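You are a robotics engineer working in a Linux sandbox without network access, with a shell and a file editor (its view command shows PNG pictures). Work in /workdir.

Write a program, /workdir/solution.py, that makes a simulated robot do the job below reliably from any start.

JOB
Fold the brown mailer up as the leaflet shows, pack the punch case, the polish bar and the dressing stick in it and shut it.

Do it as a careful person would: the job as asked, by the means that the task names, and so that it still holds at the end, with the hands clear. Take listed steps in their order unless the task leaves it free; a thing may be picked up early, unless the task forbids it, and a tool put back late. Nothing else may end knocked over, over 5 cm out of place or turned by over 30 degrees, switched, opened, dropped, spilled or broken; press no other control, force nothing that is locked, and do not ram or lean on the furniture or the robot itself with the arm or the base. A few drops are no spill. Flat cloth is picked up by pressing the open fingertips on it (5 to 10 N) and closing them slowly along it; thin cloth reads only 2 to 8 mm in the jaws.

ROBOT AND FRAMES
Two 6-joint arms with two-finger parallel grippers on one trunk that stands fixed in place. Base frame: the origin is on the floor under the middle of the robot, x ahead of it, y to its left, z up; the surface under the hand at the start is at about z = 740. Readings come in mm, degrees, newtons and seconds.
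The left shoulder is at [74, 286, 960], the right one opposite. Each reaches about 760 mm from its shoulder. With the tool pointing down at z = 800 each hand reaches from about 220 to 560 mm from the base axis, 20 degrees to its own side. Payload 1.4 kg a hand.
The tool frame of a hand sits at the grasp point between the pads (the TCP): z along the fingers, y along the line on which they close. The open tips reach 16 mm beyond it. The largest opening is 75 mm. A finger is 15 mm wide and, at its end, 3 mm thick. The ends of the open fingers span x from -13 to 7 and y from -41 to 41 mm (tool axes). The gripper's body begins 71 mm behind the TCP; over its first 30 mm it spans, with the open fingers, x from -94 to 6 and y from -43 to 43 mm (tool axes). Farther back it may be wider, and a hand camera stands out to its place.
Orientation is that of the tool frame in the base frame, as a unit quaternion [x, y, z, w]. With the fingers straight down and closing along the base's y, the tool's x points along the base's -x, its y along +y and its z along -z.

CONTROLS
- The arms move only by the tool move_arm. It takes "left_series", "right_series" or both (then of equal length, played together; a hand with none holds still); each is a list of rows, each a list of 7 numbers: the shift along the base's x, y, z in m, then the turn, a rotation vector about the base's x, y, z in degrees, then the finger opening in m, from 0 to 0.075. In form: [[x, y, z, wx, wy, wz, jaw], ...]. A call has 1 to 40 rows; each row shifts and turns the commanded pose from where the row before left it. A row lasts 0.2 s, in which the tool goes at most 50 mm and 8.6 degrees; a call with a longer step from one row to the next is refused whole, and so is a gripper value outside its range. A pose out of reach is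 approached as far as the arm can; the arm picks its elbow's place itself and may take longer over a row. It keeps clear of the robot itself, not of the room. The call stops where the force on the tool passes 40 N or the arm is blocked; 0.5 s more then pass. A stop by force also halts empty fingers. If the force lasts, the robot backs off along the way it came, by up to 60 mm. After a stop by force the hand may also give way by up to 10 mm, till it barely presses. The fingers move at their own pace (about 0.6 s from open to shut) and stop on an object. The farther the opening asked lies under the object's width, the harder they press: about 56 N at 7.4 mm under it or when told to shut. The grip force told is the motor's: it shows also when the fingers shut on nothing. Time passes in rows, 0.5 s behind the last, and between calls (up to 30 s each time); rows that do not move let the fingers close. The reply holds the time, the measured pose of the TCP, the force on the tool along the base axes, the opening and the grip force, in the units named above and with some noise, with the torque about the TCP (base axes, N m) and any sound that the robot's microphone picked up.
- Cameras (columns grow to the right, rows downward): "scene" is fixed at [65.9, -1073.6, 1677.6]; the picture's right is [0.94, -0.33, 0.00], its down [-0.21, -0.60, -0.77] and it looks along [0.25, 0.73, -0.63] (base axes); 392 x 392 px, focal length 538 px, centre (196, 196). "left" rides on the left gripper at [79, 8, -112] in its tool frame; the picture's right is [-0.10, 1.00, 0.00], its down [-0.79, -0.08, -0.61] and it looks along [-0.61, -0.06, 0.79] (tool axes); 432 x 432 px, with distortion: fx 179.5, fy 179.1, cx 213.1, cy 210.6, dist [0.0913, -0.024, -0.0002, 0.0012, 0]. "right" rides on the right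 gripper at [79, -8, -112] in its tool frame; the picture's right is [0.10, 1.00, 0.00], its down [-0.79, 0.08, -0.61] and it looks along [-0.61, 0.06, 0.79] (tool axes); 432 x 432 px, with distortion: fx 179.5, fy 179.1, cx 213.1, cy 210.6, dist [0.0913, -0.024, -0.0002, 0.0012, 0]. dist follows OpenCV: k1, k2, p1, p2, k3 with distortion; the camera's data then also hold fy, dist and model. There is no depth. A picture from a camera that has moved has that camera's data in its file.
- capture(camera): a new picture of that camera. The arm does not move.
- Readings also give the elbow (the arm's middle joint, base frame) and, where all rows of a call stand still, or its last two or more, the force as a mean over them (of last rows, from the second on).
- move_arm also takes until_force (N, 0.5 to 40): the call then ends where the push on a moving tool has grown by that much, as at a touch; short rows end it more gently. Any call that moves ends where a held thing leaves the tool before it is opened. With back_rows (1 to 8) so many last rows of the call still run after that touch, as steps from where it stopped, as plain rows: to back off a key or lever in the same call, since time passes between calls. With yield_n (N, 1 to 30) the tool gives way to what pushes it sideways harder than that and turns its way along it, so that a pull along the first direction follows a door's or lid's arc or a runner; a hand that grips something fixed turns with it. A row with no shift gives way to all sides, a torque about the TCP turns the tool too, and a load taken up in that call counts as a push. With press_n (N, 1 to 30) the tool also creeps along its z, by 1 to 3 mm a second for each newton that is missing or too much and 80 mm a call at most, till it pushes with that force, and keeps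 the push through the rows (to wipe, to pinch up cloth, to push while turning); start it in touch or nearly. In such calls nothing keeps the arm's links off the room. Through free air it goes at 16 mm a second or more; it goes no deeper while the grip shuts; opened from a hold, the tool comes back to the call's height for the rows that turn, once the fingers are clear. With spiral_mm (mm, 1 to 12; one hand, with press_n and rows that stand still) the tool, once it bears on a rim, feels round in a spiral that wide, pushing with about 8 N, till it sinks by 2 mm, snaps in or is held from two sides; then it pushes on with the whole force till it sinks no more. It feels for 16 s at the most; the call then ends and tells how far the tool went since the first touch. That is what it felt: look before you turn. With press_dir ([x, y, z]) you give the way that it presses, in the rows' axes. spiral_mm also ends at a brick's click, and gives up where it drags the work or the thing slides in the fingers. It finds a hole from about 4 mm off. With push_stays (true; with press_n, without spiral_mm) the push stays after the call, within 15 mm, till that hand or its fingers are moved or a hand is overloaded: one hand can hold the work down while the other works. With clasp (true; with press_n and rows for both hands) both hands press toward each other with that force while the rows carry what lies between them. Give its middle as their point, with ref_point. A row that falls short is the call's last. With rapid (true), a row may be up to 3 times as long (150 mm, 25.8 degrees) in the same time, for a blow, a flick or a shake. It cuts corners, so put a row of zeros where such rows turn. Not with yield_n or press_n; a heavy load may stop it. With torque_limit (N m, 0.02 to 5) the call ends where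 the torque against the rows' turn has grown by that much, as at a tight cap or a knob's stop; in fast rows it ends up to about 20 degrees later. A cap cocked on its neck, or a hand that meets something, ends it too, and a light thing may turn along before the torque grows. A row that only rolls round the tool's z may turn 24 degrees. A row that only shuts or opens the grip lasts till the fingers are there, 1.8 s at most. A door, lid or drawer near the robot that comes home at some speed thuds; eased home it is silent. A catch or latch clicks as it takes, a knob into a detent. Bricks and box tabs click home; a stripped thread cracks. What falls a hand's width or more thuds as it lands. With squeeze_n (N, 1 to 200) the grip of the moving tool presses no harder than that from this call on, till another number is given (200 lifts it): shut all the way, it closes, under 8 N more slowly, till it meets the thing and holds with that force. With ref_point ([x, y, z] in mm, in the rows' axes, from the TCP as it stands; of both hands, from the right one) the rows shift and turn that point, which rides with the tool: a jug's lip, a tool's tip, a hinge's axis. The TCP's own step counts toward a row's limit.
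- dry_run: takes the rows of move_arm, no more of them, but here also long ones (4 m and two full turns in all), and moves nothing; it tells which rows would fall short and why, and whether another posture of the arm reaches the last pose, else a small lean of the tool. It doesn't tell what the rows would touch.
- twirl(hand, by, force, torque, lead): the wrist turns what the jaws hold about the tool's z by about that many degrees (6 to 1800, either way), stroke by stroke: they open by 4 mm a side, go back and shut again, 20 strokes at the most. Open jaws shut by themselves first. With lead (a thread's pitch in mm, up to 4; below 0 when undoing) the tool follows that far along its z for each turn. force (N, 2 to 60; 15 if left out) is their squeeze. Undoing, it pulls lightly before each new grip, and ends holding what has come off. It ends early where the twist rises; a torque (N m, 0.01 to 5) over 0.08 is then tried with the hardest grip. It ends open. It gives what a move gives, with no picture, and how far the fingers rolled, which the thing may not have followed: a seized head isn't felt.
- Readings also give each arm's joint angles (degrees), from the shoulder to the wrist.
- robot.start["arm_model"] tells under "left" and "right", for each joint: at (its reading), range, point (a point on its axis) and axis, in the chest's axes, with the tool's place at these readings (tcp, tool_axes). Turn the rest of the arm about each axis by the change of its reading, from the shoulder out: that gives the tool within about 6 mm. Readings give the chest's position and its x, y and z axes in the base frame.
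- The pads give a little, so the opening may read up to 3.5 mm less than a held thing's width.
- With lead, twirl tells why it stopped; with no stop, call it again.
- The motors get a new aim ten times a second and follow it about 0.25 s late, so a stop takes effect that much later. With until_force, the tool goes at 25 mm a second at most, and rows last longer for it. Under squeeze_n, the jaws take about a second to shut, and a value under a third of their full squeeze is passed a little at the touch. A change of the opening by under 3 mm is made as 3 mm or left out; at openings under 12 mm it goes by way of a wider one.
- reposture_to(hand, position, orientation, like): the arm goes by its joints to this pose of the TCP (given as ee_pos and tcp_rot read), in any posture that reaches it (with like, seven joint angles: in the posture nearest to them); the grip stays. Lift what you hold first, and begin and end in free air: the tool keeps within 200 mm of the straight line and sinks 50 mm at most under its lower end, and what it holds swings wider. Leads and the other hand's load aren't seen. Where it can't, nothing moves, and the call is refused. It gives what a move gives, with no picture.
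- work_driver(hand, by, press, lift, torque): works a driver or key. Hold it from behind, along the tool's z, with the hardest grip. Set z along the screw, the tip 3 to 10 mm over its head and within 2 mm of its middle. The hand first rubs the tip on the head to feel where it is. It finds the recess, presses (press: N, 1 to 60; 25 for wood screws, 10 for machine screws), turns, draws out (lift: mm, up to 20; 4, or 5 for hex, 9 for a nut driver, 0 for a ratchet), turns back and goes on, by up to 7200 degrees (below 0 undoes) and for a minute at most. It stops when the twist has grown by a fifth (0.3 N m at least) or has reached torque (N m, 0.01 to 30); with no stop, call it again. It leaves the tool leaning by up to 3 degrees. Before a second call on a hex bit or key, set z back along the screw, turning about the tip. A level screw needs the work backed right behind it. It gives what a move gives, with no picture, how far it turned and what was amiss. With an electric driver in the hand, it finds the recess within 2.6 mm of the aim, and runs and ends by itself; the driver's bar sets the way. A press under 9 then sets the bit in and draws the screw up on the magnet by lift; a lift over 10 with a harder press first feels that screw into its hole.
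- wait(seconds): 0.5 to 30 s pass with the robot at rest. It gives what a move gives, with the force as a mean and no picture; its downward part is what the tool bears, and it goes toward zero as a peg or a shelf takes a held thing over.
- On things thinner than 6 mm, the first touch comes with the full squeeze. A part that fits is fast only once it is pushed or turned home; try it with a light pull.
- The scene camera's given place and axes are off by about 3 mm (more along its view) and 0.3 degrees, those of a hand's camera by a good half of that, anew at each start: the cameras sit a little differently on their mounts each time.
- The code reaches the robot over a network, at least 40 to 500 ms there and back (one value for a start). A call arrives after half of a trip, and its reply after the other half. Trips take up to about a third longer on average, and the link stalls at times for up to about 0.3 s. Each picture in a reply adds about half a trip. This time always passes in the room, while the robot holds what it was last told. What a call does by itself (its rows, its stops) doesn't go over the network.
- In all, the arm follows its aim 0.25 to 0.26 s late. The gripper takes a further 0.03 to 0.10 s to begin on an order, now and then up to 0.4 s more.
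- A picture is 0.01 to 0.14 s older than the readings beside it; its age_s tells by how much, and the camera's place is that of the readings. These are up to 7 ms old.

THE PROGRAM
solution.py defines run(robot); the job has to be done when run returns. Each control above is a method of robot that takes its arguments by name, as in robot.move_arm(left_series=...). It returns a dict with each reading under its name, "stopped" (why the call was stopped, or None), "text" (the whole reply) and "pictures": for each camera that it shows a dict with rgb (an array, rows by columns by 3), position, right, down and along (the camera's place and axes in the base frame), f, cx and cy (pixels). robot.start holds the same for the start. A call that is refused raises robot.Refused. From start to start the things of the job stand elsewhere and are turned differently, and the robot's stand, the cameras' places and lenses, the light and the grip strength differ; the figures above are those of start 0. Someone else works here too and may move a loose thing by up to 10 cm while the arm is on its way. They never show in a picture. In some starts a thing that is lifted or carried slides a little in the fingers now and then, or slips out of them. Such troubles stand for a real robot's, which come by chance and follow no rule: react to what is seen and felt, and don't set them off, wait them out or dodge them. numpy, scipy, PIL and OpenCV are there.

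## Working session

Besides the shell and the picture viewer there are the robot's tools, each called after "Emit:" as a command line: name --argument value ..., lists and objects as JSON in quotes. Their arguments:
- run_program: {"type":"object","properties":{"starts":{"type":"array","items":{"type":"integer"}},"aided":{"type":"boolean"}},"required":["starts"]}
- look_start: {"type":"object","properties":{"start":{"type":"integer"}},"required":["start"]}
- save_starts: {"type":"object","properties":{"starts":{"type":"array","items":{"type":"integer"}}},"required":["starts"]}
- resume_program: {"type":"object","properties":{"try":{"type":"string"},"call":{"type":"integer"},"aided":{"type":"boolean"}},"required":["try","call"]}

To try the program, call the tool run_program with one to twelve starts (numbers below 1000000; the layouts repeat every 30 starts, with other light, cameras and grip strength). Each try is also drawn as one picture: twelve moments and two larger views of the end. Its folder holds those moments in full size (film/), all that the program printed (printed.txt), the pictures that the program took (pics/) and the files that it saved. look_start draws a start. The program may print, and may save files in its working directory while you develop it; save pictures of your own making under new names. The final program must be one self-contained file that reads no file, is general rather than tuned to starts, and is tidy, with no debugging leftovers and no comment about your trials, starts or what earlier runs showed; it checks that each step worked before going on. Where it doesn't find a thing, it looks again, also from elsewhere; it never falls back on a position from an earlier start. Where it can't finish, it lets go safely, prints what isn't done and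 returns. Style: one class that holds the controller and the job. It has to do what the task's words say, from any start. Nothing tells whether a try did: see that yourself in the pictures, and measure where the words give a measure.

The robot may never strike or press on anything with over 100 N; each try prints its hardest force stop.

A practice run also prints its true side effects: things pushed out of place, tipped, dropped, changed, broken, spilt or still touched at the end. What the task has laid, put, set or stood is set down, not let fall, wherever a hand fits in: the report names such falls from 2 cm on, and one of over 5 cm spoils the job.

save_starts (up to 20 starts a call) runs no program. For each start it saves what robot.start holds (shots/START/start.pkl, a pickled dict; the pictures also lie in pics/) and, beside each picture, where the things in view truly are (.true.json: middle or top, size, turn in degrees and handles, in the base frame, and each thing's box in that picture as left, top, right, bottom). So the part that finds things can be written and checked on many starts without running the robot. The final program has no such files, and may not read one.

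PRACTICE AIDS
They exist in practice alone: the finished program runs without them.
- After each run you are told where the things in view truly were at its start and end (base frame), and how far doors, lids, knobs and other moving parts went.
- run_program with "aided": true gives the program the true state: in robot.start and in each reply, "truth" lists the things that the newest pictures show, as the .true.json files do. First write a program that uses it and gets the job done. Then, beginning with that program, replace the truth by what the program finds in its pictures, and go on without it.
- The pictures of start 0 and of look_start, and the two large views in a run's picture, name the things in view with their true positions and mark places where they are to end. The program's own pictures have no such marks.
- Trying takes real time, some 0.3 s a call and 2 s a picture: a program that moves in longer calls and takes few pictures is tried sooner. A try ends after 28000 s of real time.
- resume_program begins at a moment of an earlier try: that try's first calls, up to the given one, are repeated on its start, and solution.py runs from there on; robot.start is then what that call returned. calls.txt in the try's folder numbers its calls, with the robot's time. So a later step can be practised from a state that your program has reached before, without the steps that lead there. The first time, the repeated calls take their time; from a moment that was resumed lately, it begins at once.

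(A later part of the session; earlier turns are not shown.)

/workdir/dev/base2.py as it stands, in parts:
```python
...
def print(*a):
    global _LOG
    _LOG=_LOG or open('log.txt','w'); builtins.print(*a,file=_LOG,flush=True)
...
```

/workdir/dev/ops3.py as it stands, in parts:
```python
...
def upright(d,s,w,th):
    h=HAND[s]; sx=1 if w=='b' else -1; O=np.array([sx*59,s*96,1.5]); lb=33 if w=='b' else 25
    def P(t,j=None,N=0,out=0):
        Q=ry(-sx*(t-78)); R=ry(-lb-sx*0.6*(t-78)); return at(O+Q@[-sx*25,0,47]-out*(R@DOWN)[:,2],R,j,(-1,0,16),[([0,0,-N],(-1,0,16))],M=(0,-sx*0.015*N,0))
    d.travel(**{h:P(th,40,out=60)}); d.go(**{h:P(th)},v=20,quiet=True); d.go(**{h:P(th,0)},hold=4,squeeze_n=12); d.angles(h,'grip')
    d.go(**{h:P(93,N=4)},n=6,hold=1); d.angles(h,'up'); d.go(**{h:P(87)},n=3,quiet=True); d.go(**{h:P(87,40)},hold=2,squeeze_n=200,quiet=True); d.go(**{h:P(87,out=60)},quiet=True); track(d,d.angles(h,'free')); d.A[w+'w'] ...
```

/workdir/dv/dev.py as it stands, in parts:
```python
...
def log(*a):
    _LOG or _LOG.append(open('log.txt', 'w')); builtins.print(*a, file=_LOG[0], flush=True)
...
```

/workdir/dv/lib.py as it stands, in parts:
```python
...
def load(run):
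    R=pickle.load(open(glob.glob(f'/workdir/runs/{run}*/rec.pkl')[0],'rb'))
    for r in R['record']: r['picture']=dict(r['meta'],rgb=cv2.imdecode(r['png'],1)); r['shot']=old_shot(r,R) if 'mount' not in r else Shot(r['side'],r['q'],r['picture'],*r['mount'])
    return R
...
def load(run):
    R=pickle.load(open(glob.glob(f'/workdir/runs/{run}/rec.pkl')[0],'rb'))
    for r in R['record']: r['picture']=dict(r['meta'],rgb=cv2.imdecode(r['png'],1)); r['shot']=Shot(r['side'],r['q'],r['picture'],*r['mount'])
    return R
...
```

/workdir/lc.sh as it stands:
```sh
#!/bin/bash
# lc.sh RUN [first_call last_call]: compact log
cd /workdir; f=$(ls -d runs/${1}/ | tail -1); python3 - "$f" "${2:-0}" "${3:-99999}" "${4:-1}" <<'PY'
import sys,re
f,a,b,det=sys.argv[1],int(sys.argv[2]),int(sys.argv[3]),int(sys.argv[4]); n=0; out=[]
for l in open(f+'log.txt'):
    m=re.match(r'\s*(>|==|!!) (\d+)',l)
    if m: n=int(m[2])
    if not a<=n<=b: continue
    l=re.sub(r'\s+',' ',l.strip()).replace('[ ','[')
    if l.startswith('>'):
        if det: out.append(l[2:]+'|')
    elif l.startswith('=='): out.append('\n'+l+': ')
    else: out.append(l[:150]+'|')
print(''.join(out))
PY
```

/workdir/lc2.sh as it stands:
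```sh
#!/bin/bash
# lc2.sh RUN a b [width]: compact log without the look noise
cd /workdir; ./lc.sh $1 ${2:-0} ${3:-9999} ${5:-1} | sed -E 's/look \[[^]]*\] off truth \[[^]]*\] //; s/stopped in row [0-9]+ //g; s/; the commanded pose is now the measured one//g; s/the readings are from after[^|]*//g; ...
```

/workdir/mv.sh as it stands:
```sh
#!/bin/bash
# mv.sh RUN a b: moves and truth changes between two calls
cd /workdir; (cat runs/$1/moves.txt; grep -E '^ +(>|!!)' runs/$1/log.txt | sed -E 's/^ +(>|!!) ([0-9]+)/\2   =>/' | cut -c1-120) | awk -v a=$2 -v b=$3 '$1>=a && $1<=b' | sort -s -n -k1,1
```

View /workdir/runs/088_start7/film.png

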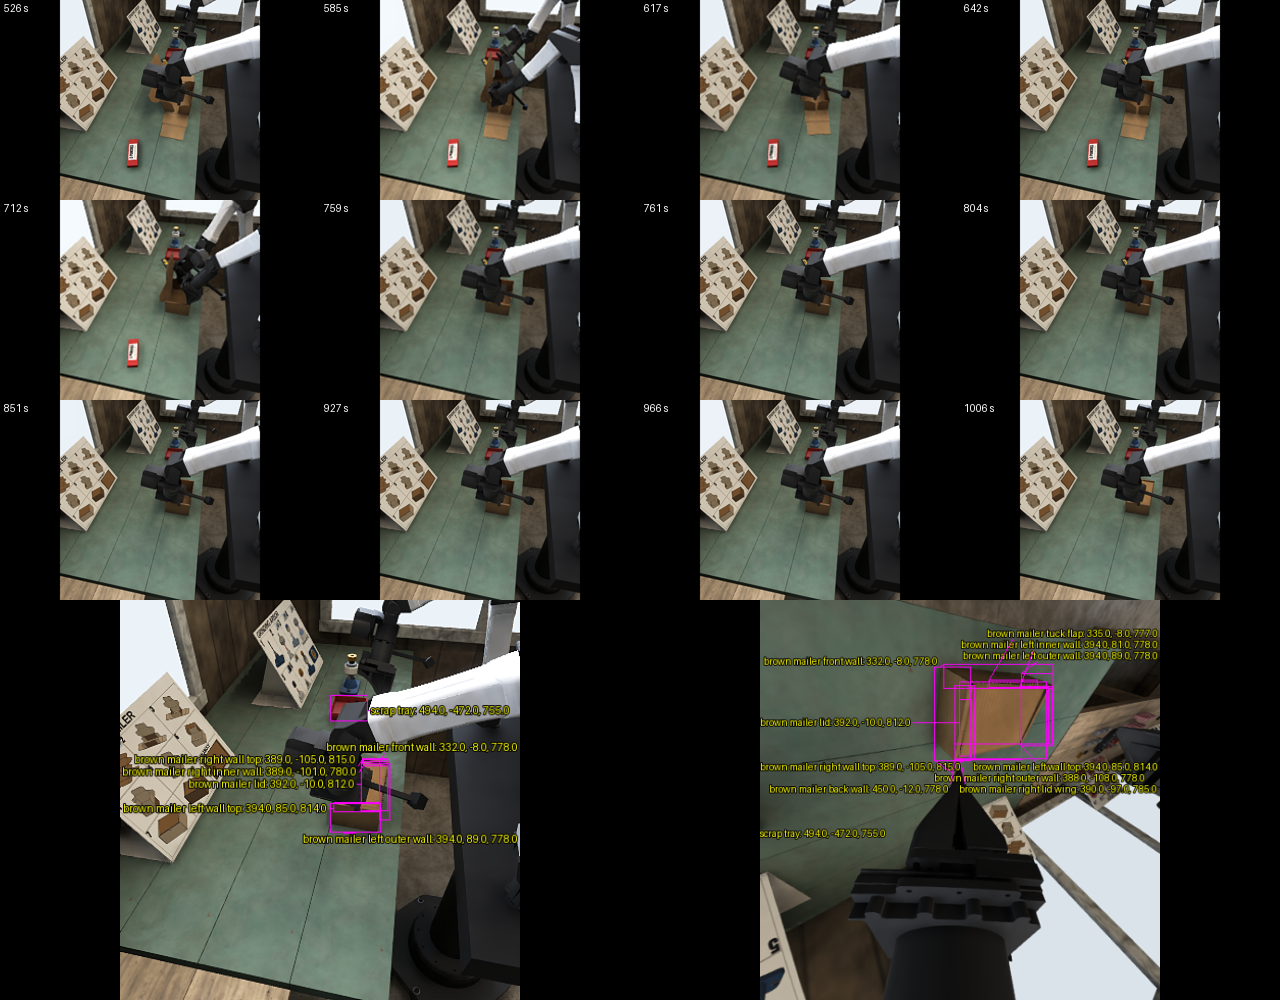

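```bash
cd /workdir
mkdir -p bak && cp -r src bak/src_088; ./mv.sh 088_start7 368 390 | grep -v settle | cut -c1-125 | tail -14; python3 - <<'EOF'
import pickle
R=pickle.load(open('/workdir/runs/088_start7/rec.pkl','rb'))
print(R['record'][-3]['truth'][2])
EOF
```

```text
369 look_for:797 l at[139 367 124] e[0.4 0.1 0.4] r[0 0 0] F[-1 -1 0] j75.0/0 r at[-20 -190 190] e[2.1 0.8 5.4] r[0 -1 0] F[0
371 pick:1343 l at[103 374 80] e[-1.8 1.1 -2. ] r[1 0 0] F[-4 0 -1] j68.0/0
372 pick:1344 l at[139 379 25] e[0.3 -0.3 0.1] r[1 0 0] F[-5 0 1] j68.0/0
373 pick:1346 l at[139 379 3] e[-1.6 2.1 -0.2] r[1 0 0] F[0 0 1] j68.0/0
374 grip:726 l at[139 379 3] e[-1.3 2.3 -0.2] r[1 0 0] F[-1 0 2] j41.9/17
375 pick:1350 l at[84 372 110] e[-3.8 1.5 -7.4] r[1 1 0] F[3 0 -2] j41.9/17
376 pack:1373 l at[-13 14 120] e[-4. 3.5 -7.4] r[1 1 0] F[-5 7 -3] j41.9/16
377 pack:1375 l at[9 14 22] e[-6.8 2.8 -6.4] r[1 1 0] F[0 0 0] j41.9/17
382 pack:1377 l at[12 14 10] e[1.1 1.3 1.7] r[0 0 0] F[-1 2 0] j41.9/17
383 grip:726 l at[12 14 10] e[5. -1.2 4.6] r[0 -1 0] F[-1 1 1] j51.9/0
384 pack:1379 l at[-12 14 115] e[4.3 -1.7 7.7] r[-1 -1 0] F[0 1 0] j51.8/0
386 pack:1383 l at[-40 160 140] e[-1.2 1.8 -2.5] r[0 0 0] F[4 -4 0] j51.8/0
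387 withdraw:745 l at[-20 190 190] e[-0.3 1.1 -1.5] r[0 0 0] F[-2 0 0] j0.0/40 r at[-20 -190 190] e[1.3 0.3 4.5] r[0 -1 0] F[
{'punch case': array([404., -14., 751., -91.,   0.]), 'polish bar': array([405., -10., 768.,  87.,   0.]), 'dressing stick': array([403.,  -8., 785.,  89.,   0.])}
```

```bash
cd /workdir && cat dv/lib.py | head -32; cat > v/t.py <<'EOF'
exec(open('/workdir/dv/lib.py').read())
R=load('runs/073_start7'); L=R['looks']; l=L[-3]
ims=[cv2.imdecode(r['png'],1)[:300] for r in R['record'][l['first']:l['first']+l['count']]][0::2]
R=load('runs/088_start7'); L=R['looks']
ims2=[cv2.imdecode(R['record'][l['first']+k]['png'],1)[:300] for l,k in ((L[1],0),(L[5],1),(L[7],0))]
cv2.imwrite('v/a.png',np.vstack([np.hstack(ims),np.hstack(ims2)])[...,::-1])
EOF
python3 v/t.py
```

```text
import pickle,sys,time,json,glob,os
SRC=''.join(open(f).read()+'\n' for f in sorted(glob.glob('/workdir/src/*.py')))
open('/tmp/all.py','w').write(SRC)
exec(compile(SRC,'/tmp/all.py','exec'))
np.set_printoptions(precision=1,suppress=True,linewidth=200)
from scipy.spatial import cKDTree
def box(x,y,z,d=6):
    g=[np.linspace(a,b,max(2,int(abs(b-a)/d)+1)) for a,b in (x,y,z)]; P=np.stack(np.meshgrid(*g,indexing='ij'),-1); m=np.ones(P.shape[:3],bool); m[1:-1,1:-1,1:-1]=0; return P[m]
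import functools
@functools.lru_cache(None)
def hand_parts(j,s):
    parts={}; f=[]
    for z in np.arange(16,-61,-3.):
        x0=np.interp(z,[-60,-55,-42,16],[-72,-70,-55,-9]); t=np.interp(z,[-60,0,16],[21,5,3])
        for x in np.linspace(x0,6.5,int((6.5-x0)/4)+2):
            for sg in (1,-1): f+=[(x,sg*j/2,z),(x,sg*(j/2+t),z)]
    parts['finger']=np.array(f); w=max(43,j/2+22)
    parts['rack']=np.r_[box((-94,-70),(-w,w),(-71,-60)),box((-94,6),(-43,43),(-88,-71))]
    a=np.radians(np.arange(0,360,15)); parts['cyl']=np.array([(-44+28*np.cos(b),28*np.sin(b),z) for b in a for z in np.arange(-200,-88,8.)])
    parts['cam']=np.r_[box((66,92),(8*s-13,8*s+13),(-133,-107)),box((-16,70),(8*s-5,8*s+5),(-125,-115))]
    return parts
def wrist_cloud(s,q):
    pts,ax,tcp,R=arm_chain(s,q); out=[]; a=np.radians(np.arange(0,360,30))
    def tube(p0,p1,r):
        d=unit(p1-p0); u=unit(np.cross(d,[0.3,0.5,0.8])); v=np.cross(d,u); t=np.linspace(0,1,int(norm(p1-p0)/10)+2)
        return ((p0+(p1-p0)*t[:,None])[:,None]+r*(np.cos(a)[:,None]*u+np.sin(a)[:,None]*v)).reshape(-1,3)
    W=pts[4]
    return np.vstack([tube(W+(pts[3]-W)*0.4,W+(pts[3]-W)*1.4,32),tube(pts[3],pts[2],30),tube(W,W+85*ax[4]*s,30)])
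def cloud(s,pose):
    parts={k:v@pose.axes.T+pose.tcp for k,v in hand_parts(int(pose.jaw or 0),s).items()}
    parts['arm']=wrist_cloud(s,joints_for(s,pose.tcp,pose.axes)); return parts
def pdist(P,name,frames):Traceback (most recent call last):
  File "/workdir/v/t.py", line 2, in <module>
    R=load('runs/073_start7'); L=R['looks']; l=L[-3]
  File "<string>", line 63, in load
IndexError: list index out of range
```

View /workdir/v/a.png

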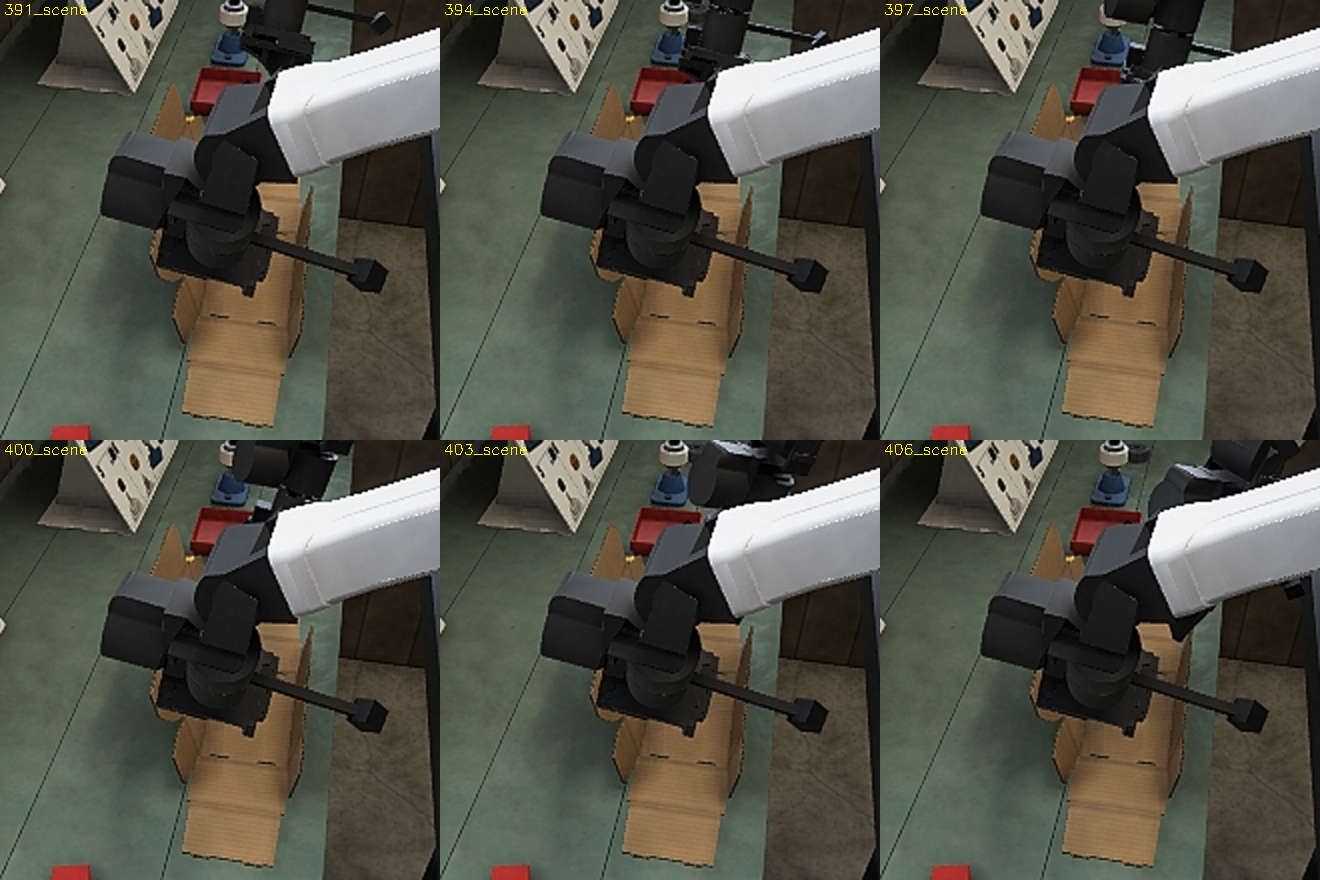

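```bash
cd /workdir && wc -l src/*.py && cat src/a_head.py
```

```text
  308 src/a_head.py
  290 src/b_pics.py
  129 src/c_arm.py
   82 src/d_eye.py
  456 src/e_fold.py
  118 src/f_pack.py
   98 src/g_job.py
 1481 total
"""Folds the brown mailer as its leaflet shows, packs three things in it and shuts it.

Lengths are in mm, angles in degrees, forces in N and moments in N m.  A side is +1 (left) or -1
(right) and names a hand as well as a half of the mailer.  The mailer frame lies on the table under
the middle of the mailer's bottom, with x toward the lid and y to the left.
"""
import re
from collections import Counter, namedtuple
from itertools import permutations

import cv2
import numpy as np
from scipy.linalg import block_diag
from scipy.optimize import least_squares
from scipy.spatial.transform import Rotation

SIDES = (1, -1)
HAND = {1: "left", -1: "right"}
TABLE = 740.0
UP = np.array([0.0, 0.0, 1.0])
ZERO = np.zeros(3)
EYE = np.eye(3)
CELL = 5.0                       # the floor map, of where the table is free, has cells of this size
CELLS = np.stack(np.meshgrid(np.arange(80, 900, CELL), np.arange(-600, 601, CELL), [TABLE], indexing="ij"), -1)[:, :, 0]


def rot(vector):
    return cv2.Rodrigues(np.radians(np.asarray(vector, float)))[0]


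def rot_vector(matrix):
    return Rotation.from_matrix(matrix).as_rotvec(degrees=True)


def rx(angle):
    return rot((angle, 0, 0))


def ry(angle):
    return rot((0, angle, 0))


def rz(angle):
    return rot((0, 0, angle))


def sin(angle):
    return np.sin(np.radians(angle))


def cos(angle):
    return np.cos(np.radians(angle))


def bearing(x, y):
    return np.degrees(np.arctan2(y, x))


def norm(vectors):
    return np.linalg.norm(vectors, axis=-1)


def unit(vectors):
    return vectors / (norm(vectors)[..., None] + 1e-9)


def sweep(start, end, step):
    """Evenly spaced values after start, up to and including end."""
    return np.linspace(start, end, int(np.ceil(abs(end - start) / step + 1e-6)) + 1)[1:]


# ---------------------------------------------------------------------------------------- the arms

DOWN = np.diag([-1.0, 1.0, -1.0])
TIP = (-1, 0, 16)                # middle of the shut fingertips, in tool axes
CORNER = (7, 0, 16)              # their corner on the camera's side
ON_PACK = (-15, 0, 16)           # where the middle of a held pack is
UPPER_ARM, FOREARM, ELBOW_KINK, WRIST = 264.0, 252.24, 13.76, 74.0
JOINT_LOW = np.array([-148, -88, 20, -88, 2, -118])
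JOINT_HIGH = np.array([173, 118, 175, 88, 178, 118])
STIFFNESS = np.radians([80, 80, 80, 10, 10, 10])             # N m for each degree
STICTION = np.array([0.26, 0.40, 0.42, 0.30, 0.32, 0.32])    # what a joint trails by
FLEX = np.array([0, 0.04, 0.04, 0.28, 0.6, 0.1])             # degrees for each N m, beyond what the motor reads
HANG = np.array([0, 0.08, 0.03, 0.14, 0.06, 0.25])           # the play that weight takes up
BACKLASH = np.array([0.11, 0.04, 0.05, 0.05, 0.01, 0.04])    # the play that motion takes up
WEIGHTS = np.array([11.3, 6.2, 7.0, 6.9])                    # at the elbow, the wrist's two joints and the hand
# Likely size of an arm's errors: joint zeros, shift and turn of its foot, shift and turn of its camera.
ARM_ERROR = np.array([0.5, 1, 1, 2, 2, 2] + [6] * 3 + [0.5] * 3 + [2] * 3 + [0.2] * 3)

# Poses from which the hands picture the flat blank: fingertip x, y, z, lean back, lean out, turn.
SURVEY = [(370, 190, 930, 8, 35, 0), (300, 80, 900, -10, 70, 30), (340, 240, 810, -10, 40, 70),
          (400, 200, 820, -10, -10, 30), (300, 160, 940, 10, -10, 10), (400, 100, 820, 40, 10, 30),
          (380, 100, 820, 40, 40, -90), (340, 160, 900, 20, 0, -120), (400, 390, 950, 0, 0, -90),
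          (380, 120, 820, 10, 60, -110), (320, 160, 860, 30, 70, -30), (400, 280, 860, 40, 70, 30),
          (420, 160, 820, -10, 10, -50)]
SEARCH = [(400, 390, 950, 0, 0, -90), (370, 260, 950, 15, 10, -90), (370, 300, 930, 30, 0, 0), (300, 300, 930, -10, 0, 0)]

# Where a hand is to be.  jaw None keeps the opening; load is the force and moment it is to exert.
Pose = namedtuple("Pose", "tcp axes jaw load", defaults=(None, np.zeros(6)))
# A hand's picture, with the links' angles and the camera's given place and axes in the tool frame.
Shot = namedtuple("Shot", "side q picture mount mount_axes")


def arm_foot(side):
    return np.array([60.0, 300.0 * side, 960.0])


def arm_chain(side, q):
    """A point on each joint's axis, the axes, and the tool's place and axes at these joint angles."""
    swing = rz(-side * q[0])
    shoulder = arm_foot(side) + swing @ (20, 0, 0)
    elbow = shoulder + swing @ ry(q[1]) @ UP * UPPER_ARM
    pitch = elbow + swing @ ry(q[1] + q[2] - ELBOW_KINK) @ UP * FOREARM
    pitched = swing @ ry(q[1] + q[2] + q[3] - 180)
    wrist = pitch - pitched[:, 2] * WRIST
    tilted = pitched @ rx(side * (q[4] - 90))
    tool = tilted @ rz(side * q[5]) @ DOWN
    points = np.array([arm_foot(side), shoulder, elbow, pitch, wrist, wrist])
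    axes = np.array([-side * UP, *[swing[:, 1]] * 3, side * pitched[:, 0], side * tilted[:, 2]])
    return points, axes, wrist + tool @ (44, 0, 166.3), tool


def tool_at(side, q):
    return arm_chain(side, q)[2:]


def joints_for(side, tcp, axes):
    """Joint angles for a tool pose; beyond the arm's reach, those of the stretched arm."""
    wrist = tcp - axes @ (44, 0, 166.3) - arm_foot(side)
    swing = bearing(*wrist[:2])
    pitch, tilt, roll = Rotation.from_matrix(rz(-swing) @ axes @ DOWN).as_euler("YXZ", degrees=True)
    out, high = norm(wrist[:2]) - 20 + WRIST * sin(pitch), wrist[2] + WRIST * cos(pitch)
    bend = (out ** 2 + high ** 2 - UPPER_ARM ** 2 - FOREARM ** 2) / (2 * UPPER_ARM * FOREARM)
    bend = np.degrees(np.arccos(np.clip(bend, -1, 1)))
    shoulder = bearing(high, out) - bearing(UPPER_ARM + FOREARM * cos(bend), FOREARM * sin(bend))
    elbow = bend + ELBOW_KINK
    return np.array([-side * swing, shoulder, elbow, pitch + 180 - shoulder - elbow,
                     90 + side * tilt, side * roll])


def joint_room(side, pose):
    """How far the nearest joint is from its end at this pose."""
    q = joints_for(side, pose.tcp, pose.axes)
    return min((q - JOINT_LOW).min(), (JOINT_HIGH - q).min())


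def sag(side, q):
    """How far the links hang beyond what the motors read."""
    points, axes, tcp, tool = arm_chain(side, q)
    loads = np.vstack([points[2:5], tcp + tool @ (-40, 0, -90)])
    levers = np.array([WEIGHTS[first:] @ (loads[first:] - point) for first, point in zip((0, 0, 1, 2, 3, 3), points)])
    torque = (levers[:, 0] * axes[:, 1] - levers[:, 1] * axes[:, 0]) / 1000
    return FLEX * torque + HANG * np.tanh(torque / 0.1)


def true_tool(side, q, error):
    """Where the tool really is when the links stand at q."""
    tcp, axes = tool_at(side, q + error[:6])
    turn = rot(error[9:12])
    return arm_foot(side) + turn @ (tcp - arm_foot(side)) + error[6:9], turn @ axes


def true_camera(shot, error):
    """Where a hand's camera really was for a shot, and its axes."""
    tcp, axes = true_tool(shot.side, shot.q, error)
    return tcp + axes @ (shot.mount + error[12:15]), axes @ rot(error[15:]) @ shot.mount_axes


def hand_pose(point, turn=EYE, jaw=None, spot=TIP, force=ZERO, moment=ZERO):
    """The hand, turned from straight down, with its spot (tool axes) at point and exerting force there."""
    axes = turn @ DOWN
    lever = axes @ spot
    return Pose(np.asarray(point) - lever, axes, jaw, np.r_[force, moment + np.cross(lever, force) / 1000])


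def posture(side, x, y, z, back, out, yaw, jaw=0):
    """A pose told for the left hand and mirrored for the right."""
    return hand_pose((x, y * side, z), ry(-back) @ rx(-side * out) @ rz(side * yaw), jaw)


def drawn_back(pose, distance):
    return Pose(pose.tcp - distance * pose.axes[:, 2], pose.axes, pose.jaw)


def lifted(pose, height):
    return Pose(pose.tcp + height * UP, pose.axes, pose.jaw)


# -------------------------------------------------------------------------------------- the mailer

HALF = 1.5                       # half the card's thickness
Panel = namedtuple("Panel", "parent hinge axis outline")


def draw_blank():
    """The panels of the flat blank, parents first.  A positive angle folds a panel up."""
    def whole(left):
        return left + [(x, -y) for x, y in left[::-1]]

    panels = {
        "base": (None, (0, 0), (0, 0), whole([(-59, 98), (59, 98)])),
        "front": ("base", (-59, 0), (0, 1),
                  whole([(-121.5, 0.5), (-124.4, 7.1), (-131.5, 10), (-131.5, 95), (-59, 95)])),
        "back": ("base", (59, 0), (0, -1), whole([(59, 95), (131.7, 95)])),
        "lid": ("back", (131.7, 0), (0, -1), whole([(131.7, 87.3), (246.7, 87.3)])),
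        "tuck": ("lid", (246.7, 0), (0, -1), whole([(246.7, 85), (290, 83), (305, 78), (311, 70), (313, 60)])),
    }
    ear = [(130, 95), (127.5, 125), (113.5, 150.3), (65, 150.3), (61.5, 146.5), (61.5, 95)]
    wing = [(133.5, 87.3), (135.5, 100), (140, 110), (147, 120), (157, 131), (170, 143), (181, 152),
            (216, 152), (238, 87.3)]
    inner = [(56, 178.2), (54.3, 249.3), (41, 249.3), (41, 253), (21, 253), (21, 249.3)]
    halves = {
        "front ear": ("front", 95, [(-x, y) for x, y in ear]),
        "back ear": ("back", 95, ear),
        "wing": ("lid", 87.3, wing),
        "outer": ("base", 98, [(-59.7, 98), (-59.7, 171.3), (59.7, 171.3), (59.7, 98)]),
        "top": ("outer", 171.3, [(-57, 171.3), (-57, 178.2), (57, 178.2), (57, 171.3)]),
        "inner": ("top", 178.2, inner + [(-x, y) for x, y in inner[::-1]]),
    }
    for side in SIDES:
        for name, (parent, hinge, outline) in halves.items():
            panels[name, side] = ((parent, side) if parent in halves else parent, (0, side * hinge), (side, 0),
                                  [(x, side * y) for x, y in outline])
    return {name: Panel(parent, np.array([*hinge, HALF]), np.array([*axis, 0.0]), np.array(outline, float))
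            for name, (parent, hinge, axis, outline) in panels.items()}


PANELS = draw_blank()
CREASES = list(PANELS)[1:]
FLAT = dict.fromkeys(CREASES, 0.0)
# The packs in the order of the task, with their length, width and height.
PACKS = {"punch case": (125, 42, 17), "polish bar": (110, 36, 17), "dressing stick": (100, 25, 17)}
# How the hand leans back, leans out and turns while it pushes an ear in, by the ear's angle.
EAR_LEANS = {"back": [(-20, 0, 35, 30), (45, 5, 35, 35), (90, 22, 32, 52), (130, 30, 30, 65), (155, 32, 30, 70)],
             "front": [(-20, 10, 25, 55), (45, 10, 22, 58), (90, 8, 20, 65), (155, 2, 22, 70)]}
WALL_UP, EAR_IN, WING_IN, LID_SHUT = 62, 68, 78, 80          # angles from which a fold counts as made


def wall_moment(angle):
    return 0.0052 * (0.4 * angle + 8)


def lid_moment(angle):
    return np.interp(angle, (0, 13, 60, 90), (0, 0.16, 0.19, 0.25))


def tuck_moment(angle):
    """What it takes to bend the tuck flap on from where its first bend left it."""
    return np.interp(angle, (40, 79, 114), (0, 0.22, 0.26))


def mailer_frame(place):
    return rz(place[2]), np.array([place[0], place[1], TABLE])


def panel_frames(place, angles):
    """For each panel the turn and shift that take its points of the flat blank to the base frame."""
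    frames = {"base": mailer_frame(place)}
    for name in CREASES:
        panel = PANELS[name]
        turn, shift = frames[panel.parent]
        fold = rot(panel.axis * angles[name])
        frames[name] = turn @ fold, turn @ (panel.hinge - fold @ panel.hinge) + shift
    return frames


def lineage(name):
    """The creases that move a panel."""
    return [] if name == "base" else [name] + lineage(PANELS[name].parent)


def rim_samples(outline, step):
    """Points along a polygon and the outward normals there."""
    winding = np.sign(cv2.contourArea(outline.astype(np.float32), True))
    points, normals = [], []
    for a, b in zip(outline, np.roll(outline, -1, 0)):
        count = round(norm(b - a) / step)
        points += [[*(a + (b - a) * (i + 0.5) / count), HALF] for i in range(count)]
        normals += [winding * unit(np.array([b[1] - a[1], a[0] - b[0], 0]))] * count
    return np.array(points), np.array(normals)


def stencil(outline):
    """The polygon as a mask with cells of 1 mm, and the place of the first cell."""
    corner = np.floor(outline.min(0)) - 2
    mask = np.zeros(np.ceil(outline.max(0) - corner + 3).astype(int)[::-1], np.uint8)
    return cv2.fillPoly(mask, [np.round(16 * (outline - corner)).astype(np.int32)], 1, shift=4), corner


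RIMS = {name: rim_samples(panel.outline, 6) for name, panel in PANELS.items()}
STENCILS = {name: stencil(panel.outline) for name, panel in PANELS.items()}
RIM_PANEL = np.concatenate([[i] * len(RIMS[name][0]) for i, name in enumerate(PANELS)])
MOVED_BY = np.array([[crease in lineage(name) for crease in CREASES] for name in PANELS])


def first_hit(eye, points, frames):
    """The panel (-1: none) that the ray from eye through each point meets first, and how far along."""
    hit, reach = np.full(len(points), -1), np.full(len(points), np.inf)
    for i, (name, (turn, shift)) in enumerate(frames.items()):
        start, ray = (eye - shift) @ turn, (points - eye) @ turn
        along = (HALF - start[2]) / (ray[:, 2] + 1e-9)
        mask, corner = STENCILS[name]
        cell = np.clip(start[:2] + along[:, None] * ray[:, :2] - corner + 0.5, 0, np.array(mask.shape[::-1]) - 1)
        nearer = (mask[cell[:, 1].astype(int), cell[:, 0].astype(int)] > 0) & (along > 0) & (along < reach)
        hit[nearer], reach[nearer] = i, along[nearer]
    return hit, reach
```

```bash
cd /workdir && cat src/b_pics.py
```

```text
# ------------------------------------------------------------------------------------ the pictures

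# A picture with the camera's true place and axes (columns: right, down, along) and maps made from it.
View = namedtuple("View", "picture eye axes card table warmth slope")
# Edges of the mailer that a view should show: points, their image normals, panels, and which have no card behind.
Edges = namedtuple("Edges", "points normals panels open")


def tints(rgb):
    """Red over green, green over blue, and the brightness of each pixel."""
    red, green, blue = np.moveaxis(cv2.GaussianBlur(rgb.astype(np.float32), (0, 0), 0.6), 2, 0)
    total = red + green + blue + 20
    return (red - green) / total, (green - blue) / total, total


def make_view(picture, eye, axes):
    rgb = picture["rgb"].astype(np.float32)
    warm, yellow, total = tints(rgb)
    card = (warm > 0.005) & (warm < 0.17) & (yellow > 0.04) & (yellow < 0.2) & (warm + 0.5 * yellow > 0.055)
    table = (warm < -0.02) & (yellow > -0.025) & (total > 140)
    light = np.log(cv2.GaussianBlur(rgb, (0, 0), 0.8) + 15)
    dx, dy = (cv2.Sobel(light, -1, *order, scale=1 / 8) for order in ((1, 0), (0, 1)))
    slope = np.dstack([(dx * dx).mean(2), (dx * dy).mean(2), (dy * dy).mean(2)])
    return View(picture, eye, axes, card.astype(np.float32), table.astype(np.float32),
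                rgb @ np.float32([1, -0.5, -0.5]), slope)


def paint(view, name):
    """The pixels with the colour that tells a pack."""
    warm, yellow, _ = tints(view.picture["rgb"])
    return {"punch case": (warm > 0.2) & (yellow < 0.08), "polish bar": (yellow < -0.12) & (warm < -0.04),
            "dressing stick": (yellow > 0.15) & (yellow - warm > 0.13)}[name].astype(np.float32)


def project(view, points):
    """Pixels of points; those behind the camera or far to its side land outside the picture."""
    picture, local = view.picture, (points - view.eye) @ view.axes
    x, y = np.moveaxis(local[..., :2] / np.maximum(local[..., 2:], 1), -1, 0)
    k1, k2, p1, p2, _ = picture.get("dist", np.zeros(5))
    r2 = np.minimum(x * x + y * y, 3.2)
    gain = 1 + k1 * r2 + k2 * r2 * r2 + 2 * np.clip(p1 * y + p2 * x, -0.1, 0.1)
    return np.stack([picture["f"] * (x * gain + p2 * r2) + picture["cx"],
                     picture.get("fy", picture["f"]) * (y * gain + p1 * r2) + picture["cy"]], -1)


def sample(image, pixels):
    """The image at an array (rows, columns, 2) of pixels; zero outside it."""
    return cv2.remap(image, np.clip(pixels, -9, 9999).astype(np.float32), None, cv2.INTER_LINEAR)


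def visible_edges(view, frames):
    """The samples of the panels' rims that should show as an edge in this view."""
    points = np.vstack([RIMS[name][0] @ turn.T + shift for name, (turn, shift) in frames.items()])
    outward = np.vstack([RIMS[name][1] @ turn.T for name, (turn, _) in frames.items()])
    faces = np.array([turn[:, 2] for turn, _ in frames.values()])
    face, ray = faces[RIM_PANEL], points - view.eye
    along = np.cross(face, outward)
    across = unit(np.cross(ray, along))
    across *= np.sign((across * outward).sum(1))[:, None]
    gap = across * (2 * norm(ray) / view.picture["f"])[:, None]
    inside, depth = first_hit(view.eye, points - gap, frames)
    outside, beyond = first_hit(view.eye, points + gap, frames)
    steps = (abs((faces[outside] * face).sum(1)) < 0.8) | ((beyond - np.minimum(depth, 9)) * norm(ray) > 20)
    points = points + HALF * face * np.sign((across * face).sum(1))[:, None]
    pixels = project(view, points)
    seen = (inside == RIM_PANEL) & (outside != RIM_PANEL) & ((outside < 0) | steps) & (beyond > 0.97)
    seen &= (pixels > 3).all(1) & (pixels < np.array(view.card.shape[::-1]) - 4).all(1)
    tangent, out = project(view, points + along) - pixels, project(view, points + across) - pixels
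    normals = unit(tangent[:, ::-1] * (1, -1))
    normals *= np.sign((normals * out).sum(1))[:, None]
    seen &= norm(tangent) * norm(ray) / view.picture["f"] > 0.3
    return Edges(points[seen], normals[seen], RIM_PANEL[seen], outside[seen] < 0)


def profile(view, edges, offsets):
    """Pixels across each edge, and how steeply the picture changes there in that direction."""
    pixels = project(view, edges.points)[:, None] + offsets[:, None] * edges.normals[:, None]
    nx, ny = edges.normals.T
    weights = np.stack([nx * nx, 2 * nx * ny, ny * ny], 1)[:, None]
    return pixels, np.sqrt(np.maximum((sample(view.slope, pixels) * weights).sum(2), 0))


def find_edges(view, edges, reach):
    """Where the picture has each edge, within reach pixels, and the weight that finding deserves."""
    offsets = np.arange(-reach - 4, reach + 4.1, 0.5)
    pixels, slope = profile(view, edges, offsets)
    card, table = (np.cumsum(sample(image, pixels), 1) for image in (view.card, view.table))
    at, rows = np.arange(8, len(offsets) - 8), np.arange(len(pixels))
    card_in, card_out = (card[:, at - 2] - card[:, at - 8]) / 6, (card[:, at + 7] - card[:, at + 1]) / 6
    table_out = (table[:, at + 7] - table[:, at + 1]) / 6
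    farther = 0.2 * abs(offsets[at]) / reach

    # Card against the table: the middle of the change in colour.
    score = card_in * table_out * edges.open[:, None] - farther
    sharp, best = score.max(1) > 0.5, at[score.argmax(1)]
    run = sample(view.warmth, pixels)[rows[:, None], best[:, None] + np.arange(-8, 9)]
    first, last = run[:, :3].mean(1, keepdims=True), run[:, -3:].mean(1, keepdims=True)
    by_colour = offsets[best] - 4.25 + 0.5 * np.clip((run - last) / (first - last + 1e-3), -0.2, 1.2).sum(1)

    # Card against anything else: the steepest change.
    peaks = (slope[:, at] >= slope[:, at - 1]) & (slope[:, at] >= slope[:, at + 1])
    score = np.minimum(slope[:, at] / 0.08, 1) * peaks * card_in * np.maximum(card_out, edges.open[:, None])
    score -= 2 * farther
    offset = np.where(sharp, by_colour, offsets[at[score.argmax(1)]])
    weight = np.where(sharp, 1.0, 0.4 * (score.max(1) > 0.25))
    return project(view, edges.points) + offset[:, None] * edges.normals, weight


def edge_system(view, place, angles, reach, sharp_only=False):
    """Normal equations that pull the model onto a view: for its place, its creases and the camera."""
    frames = panel_frames(place, angles)
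    edges = visible_edges(view, frames)
    if not len(edges.points):
        return np.zeros((0, 9 + len(CREASES))), np.zeros(0), np.zeros(0)
    found, weight = find_edges(view, edges, reach)
    points, pixels = edges.points, project(view, edges.points)
    pull = np.stack([((project(view, points + d) - pixels) * edges.normals).sum(1) for d in EYE], 1)

    def about(origin):
        return np.radians(np.cross(points - origin, pull))

    columns = [pull[:, :2], about(frames["base"][1])[:, 2]]
    for i, name in enumerate(CREASES):
        turn, shift = frames[name]
        columns.append(about(turn @ PANELS[name].hinge + shift) @ turn @ PANELS[name].axis * MOVED_BY[edges.panels, i])
    rows = np.column_stack(columns + [-pull, -about(view.eye)])
    used = weight > (0.9 if sharp_only else 0)
    return rows[used], ((found - pixels) * edges.normals).sum(1)[used], weight[used]


def robust_step(rows, misses, weight, scale, doubt, strayed):
    """Least squares that outliers do not sway, held by doubt to where it was before it strayed."""
    step = np.zeros(rows.shape[1])
    for width in scale * np.array([4, 2, 1, 1, 1]):
        trust = (weight / 0.7) ** 2 / (1 + ((misses - rows @ step) / width) ** 2) ** 2
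        information = rows.T @ (rows * trust[:, None]) + np.diag(doubt ** -2.0)
        step = np.linalg.solve(information, rows.T @ (trust * misses) - strayed / doubt ** 2)
    return step, information


def fit_camera(view, place):
    """The view with its camera moved to where it saw the flat blank from, and how well that is known."""
    doubt, strayed = np.array([30.0] * 3 + [8.0] * 3), np.zeros(6)
    for reach in (16, 12, 8, 5, 3, 3):
        rows, misses, weight = edge_system(view, place, FLAT, reach, True)
        step, information = robust_step(rows[:, -6:], misses, weight, max(1, reach / 4), doubt, strayed)
        view = view._replace(eye=view.eye + step[:3], axes=rot(step[3:]) @ view.axes)
        strayed += step
    return view, information, np.sum(abs(misses) < 1)


def fit_mailer(views, place, angles, doubts, reaches=(10, 6, 4, 3)):
    """The place and crease angles near those given that fit the views best."""
    size = 3 + len(CREASES)
    doubt = np.r_[10, 10, 3, [doubts[name] for name in CREASES], np.tile([0.8] * 3 + [0.15] * 3, len(views))]
    strayed = np.zeros(len(doubt))
    for reach in reaches:
        systems = [edge_system(view, place, angles, reach) for view in views]
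        rows = np.hstack([np.vstack([system[0][:, :size] for system in systems]),
                          block_diag(*[system[0][:, size:] for system in systems])])
        misses, weight = (np.concatenate([system[i] for system in systems]) for i in (1, 2))
        step = robust_step(rows, misses, weight, max(1, reach / 4), doubt, strayed)[0]
        strayed += step
        place, angles = place + step[:3], {name: angles[name] + turn for name, turn in zip(CREASES, step[3:])}
        views = [view._replace(eye=view.eye + moved[:3], axes=rot(moved[3:]) @ view.axes)
                 for view, moved in zip(views, step[size:].reshape(-1, 6))]
    return place, angles


def search_place(views, place, angles, reach, swing):
    """The place within reach and swing where the outline best parts card from table, and its score."""
    frames, probes = panel_frames(place, angles), []
    turn, origin = frames["base"]
    for view in views:
        if reach > 100:
            points = np.vstack([RIMS[name][0] + depth * RIMS[name][1] for name in PANELS for depth in (-18, 18)])
            points = points[::3] @ turn.T + origin
        else:
            edges = visible_edges(view, frames)
            rim, ray = edges.points[edges.open][::2], edges.points[edges.open][::2] - view.eye
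            out = edges.normals[edges.open][::2] @ view.axes[:, :2].T * norm(ray)[:, None] / view.picture["f"]
            points = np.vstack([rim + depth * out for depth in (-9, -3, 3, 9)])
        if len(points):
            sign = np.where(first_hit(view.eye, points, frames)[0] >= 0, 1.0, -1.0)
            probes.append((view, view.card - view.table, (points - origin) @ turn, sign))
    best, step = (0.0, tuple(place)), reach / 7
    for count in (7, 3, 3):
        x0, y0, yaw0 = best[1]
        grid = np.arange(-count, count + 1)
        shifts = np.array([(x0 + step * i, y0 + step * j, TABLE) for i in grid for j in grid])
        for yaw in yaw0 + grid * step * swing / reach:
            scores = sum(sample(image, project(view, shifts[:, None] + points @ rz(yaw).T)) @ sign
                         for view, image, points, sign in probes) + np.zeros(len(shifts))
            best = max(best, (scores.max(), (*shifts[scores.argmax(), :2], yaw)))
        step /= 3
    return np.array(best[1]), best[0] / max(1, sum(len(probe[3]) for probe in probes))


def fit_arms(sightings, errors, place):
    """The arms' errors and the blank's place that explain best from where the cameras saw the blank.

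    A sighting holds the shot, its view as fit_camera moved it, how well that is known, and the place
    that the blank was taken to have.  Also returns how far off each sighting stays, in standard errors.
    """
    size, whitening = len(ARM_ERROR), []
    for shot, view, information, _ in sightings:
        points, axes = arm_chain(shot.side, shot.q)[:2]
        play = 0.1 * np.hstack([np.radians(np.cross(axes, view.eye - points)), axes])
        scatter = np.linalg.inv(information) + play.T @ play + np.diag([0.3] * 3 + [0.03] * 3) ** 2
        whitening.append(np.linalg.inv(np.linalg.cholesky(scatter)))

    def unpack(values):
        return {1: values[:size], -1: values[size:2 * size]}, values[2 * size:]

    def misses(values):
        errors, place = unpack(values)
        for (shot, view, _, taken), white in zip(sightings, whitening):
            eye, axes = true_camera(shot, errors[shot.side])
            turn = rz(taken[2] - place[2])
            eye = turn @ (eye - mailer_frame(place)[1]) + mailer_frame(taken)[1]
            yield white @ np.r_[eye - view.eye, rot_vector(turn @ axes @ view.axes.T)]

    values = np.r_[errors[1], errors[-1], place]
    for width in (100, 20, 6):
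        trust = [1 / np.hypot(1, (norm(miss) / width) ** 2) for miss in misses(values)]
        values = least_squares(lambda v: np.r_[np.ravel([t * miss for t, miss in zip(trust, misses(v))]),
                                               v[:2 * size] / np.tile(ARM_ERROR, 2)], values, max_nfev=2).x
    return *unpack(values), norm(np.array(list(misses(values))))


def on_map(outlines, margin=0):
    """The cells of the floor map within margin of these polygons."""
    mask = np.zeros(CELLS.shape[:2], np.uint8)
    for outline in outlines:
        corners = [np.round((outline[:, 1::-1] - CELLS[0, 0, 1::-1]) / CELL).astype(np.int32)]
        cv2.polylines(cv2.fillPoly(mask, corners, 1), corners, True, 1, 1 + int(2 * margin / CELL))
    return mask > 0


def footprint(place, names=tuple(PANELS)):
    """The outlines of flat panels on the table."""
    return [PANELS[name].outline @ rz(place[2])[:2, :2].T + place[:2] for name in names]


def pack_outline(name, place):
    corners = np.array([(1, 1), (-1, 1), (-1, -1), (1, -1)]) * PACKS[name][:2] / 2
    return corners @ rz(place[2])[:2, :2].T + place[:2]


def map_floor(views, place):
    """Where the table top is free of all but the flat blank and the packs."""
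    bare = sum(sample(view.table, project(view, CELLS)) > 0.6 for view in views) >= 2
    bare = cv2.morphologyEx(np.uint8(bare), cv2.MORPH_OPEN, np.ones((3, 3))) > 0
    floor = np.uint8(bare | on_map(footprint(place)))
    floor = cv2.morphologyEx(floor, cv2.MORPH_CLOSE, cv2.getStructuringElement(cv2.MORPH_ELLIPSE, (19, 19)))
    floor[:np.argmax(bare.sum(1) * CELL > 200)] = 0
    return floor > 0


def find_pack(view, name, floor):
    """How well the view shows a pack lying on the floor map, and its x, y and turn."""
    height, (rim, normals) = PACKS[name][2], rim_samples(pack_outline(name, ZERO), 8)
    colour = paint(view, name)
    ground = np.maximum(view.table, cv2.morphologyEx(view.card * (1 - colour), cv2.MORPH_OPEN, np.ones((7, 7))))
    marked = sample(colour, project(view, CELLS + height * UP)) * floor
    count, _, sizes, middles = cv2.connectedComponentsWithStats(cv2.dilate(np.uint8(marked > 0.5), None, iterations=3))

    def scores(centres, yaw, depths):
        points, out = centres[:, None] + (rim * (1, 1, 0)) @ rz(yaw).T, normals @ rz(yaw).T
        points[..., 2] += height * (((view.eye - points) * out).sum(2) < 0)
        return sum(sample(ground, project(view, points + depth * out))
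                   - sample(ground, project(view, points - depth * out)) for depth in depths).mean(1) / len(depths)

    found = [(0.0, (0, 0, 0))]
    for blob in 1 + np.argsort(-sizes[1:, cv2.CC_STAT_AREA])[:3]:
        best = (-1, (*(CELLS[0, 0, :2] + CELL * middles[blob, ::-1]), 0))
        for step, steps, turns, depths in ((6, 7, range(0, 180, 6), (8,)), (2, 3, range(-6, 7, 2), (2, 5)),
                                           (0.7, 2, (-1.4, -0.7, 0, 0.7, 1.4), (1, 2.5, 4))):
            x0, y0, yaw0 = best[1]
            grid = step * np.arange(-steps, steps + 1)
            centres = np.array([(x0 + dx, y0 + dy, TABLE) for dx in grid for dy in grid])
            trials = {yaw0 + turn: scores(centres, yaw0 + turn, depths) for turn in turns}
            best = max((score.max(), (*centres[score.argmax(), :2], yaw)) for yaw, score in trials.items())
        x, y, yaw = best[1]
        top = np.mgrid[-0.48:0.48:21j, -0.45:0.45:7j, 1:2].T[0] * PACKS[name] @ rz(yaw).T + (x, y, TABLE)
        if sample(colour, project(view, top)).mean() > 0.1:
            found.append((scores(np.array([(x, y, TABLE)]), yaw, (5,))[0], best[1]))
    return max(found)
```

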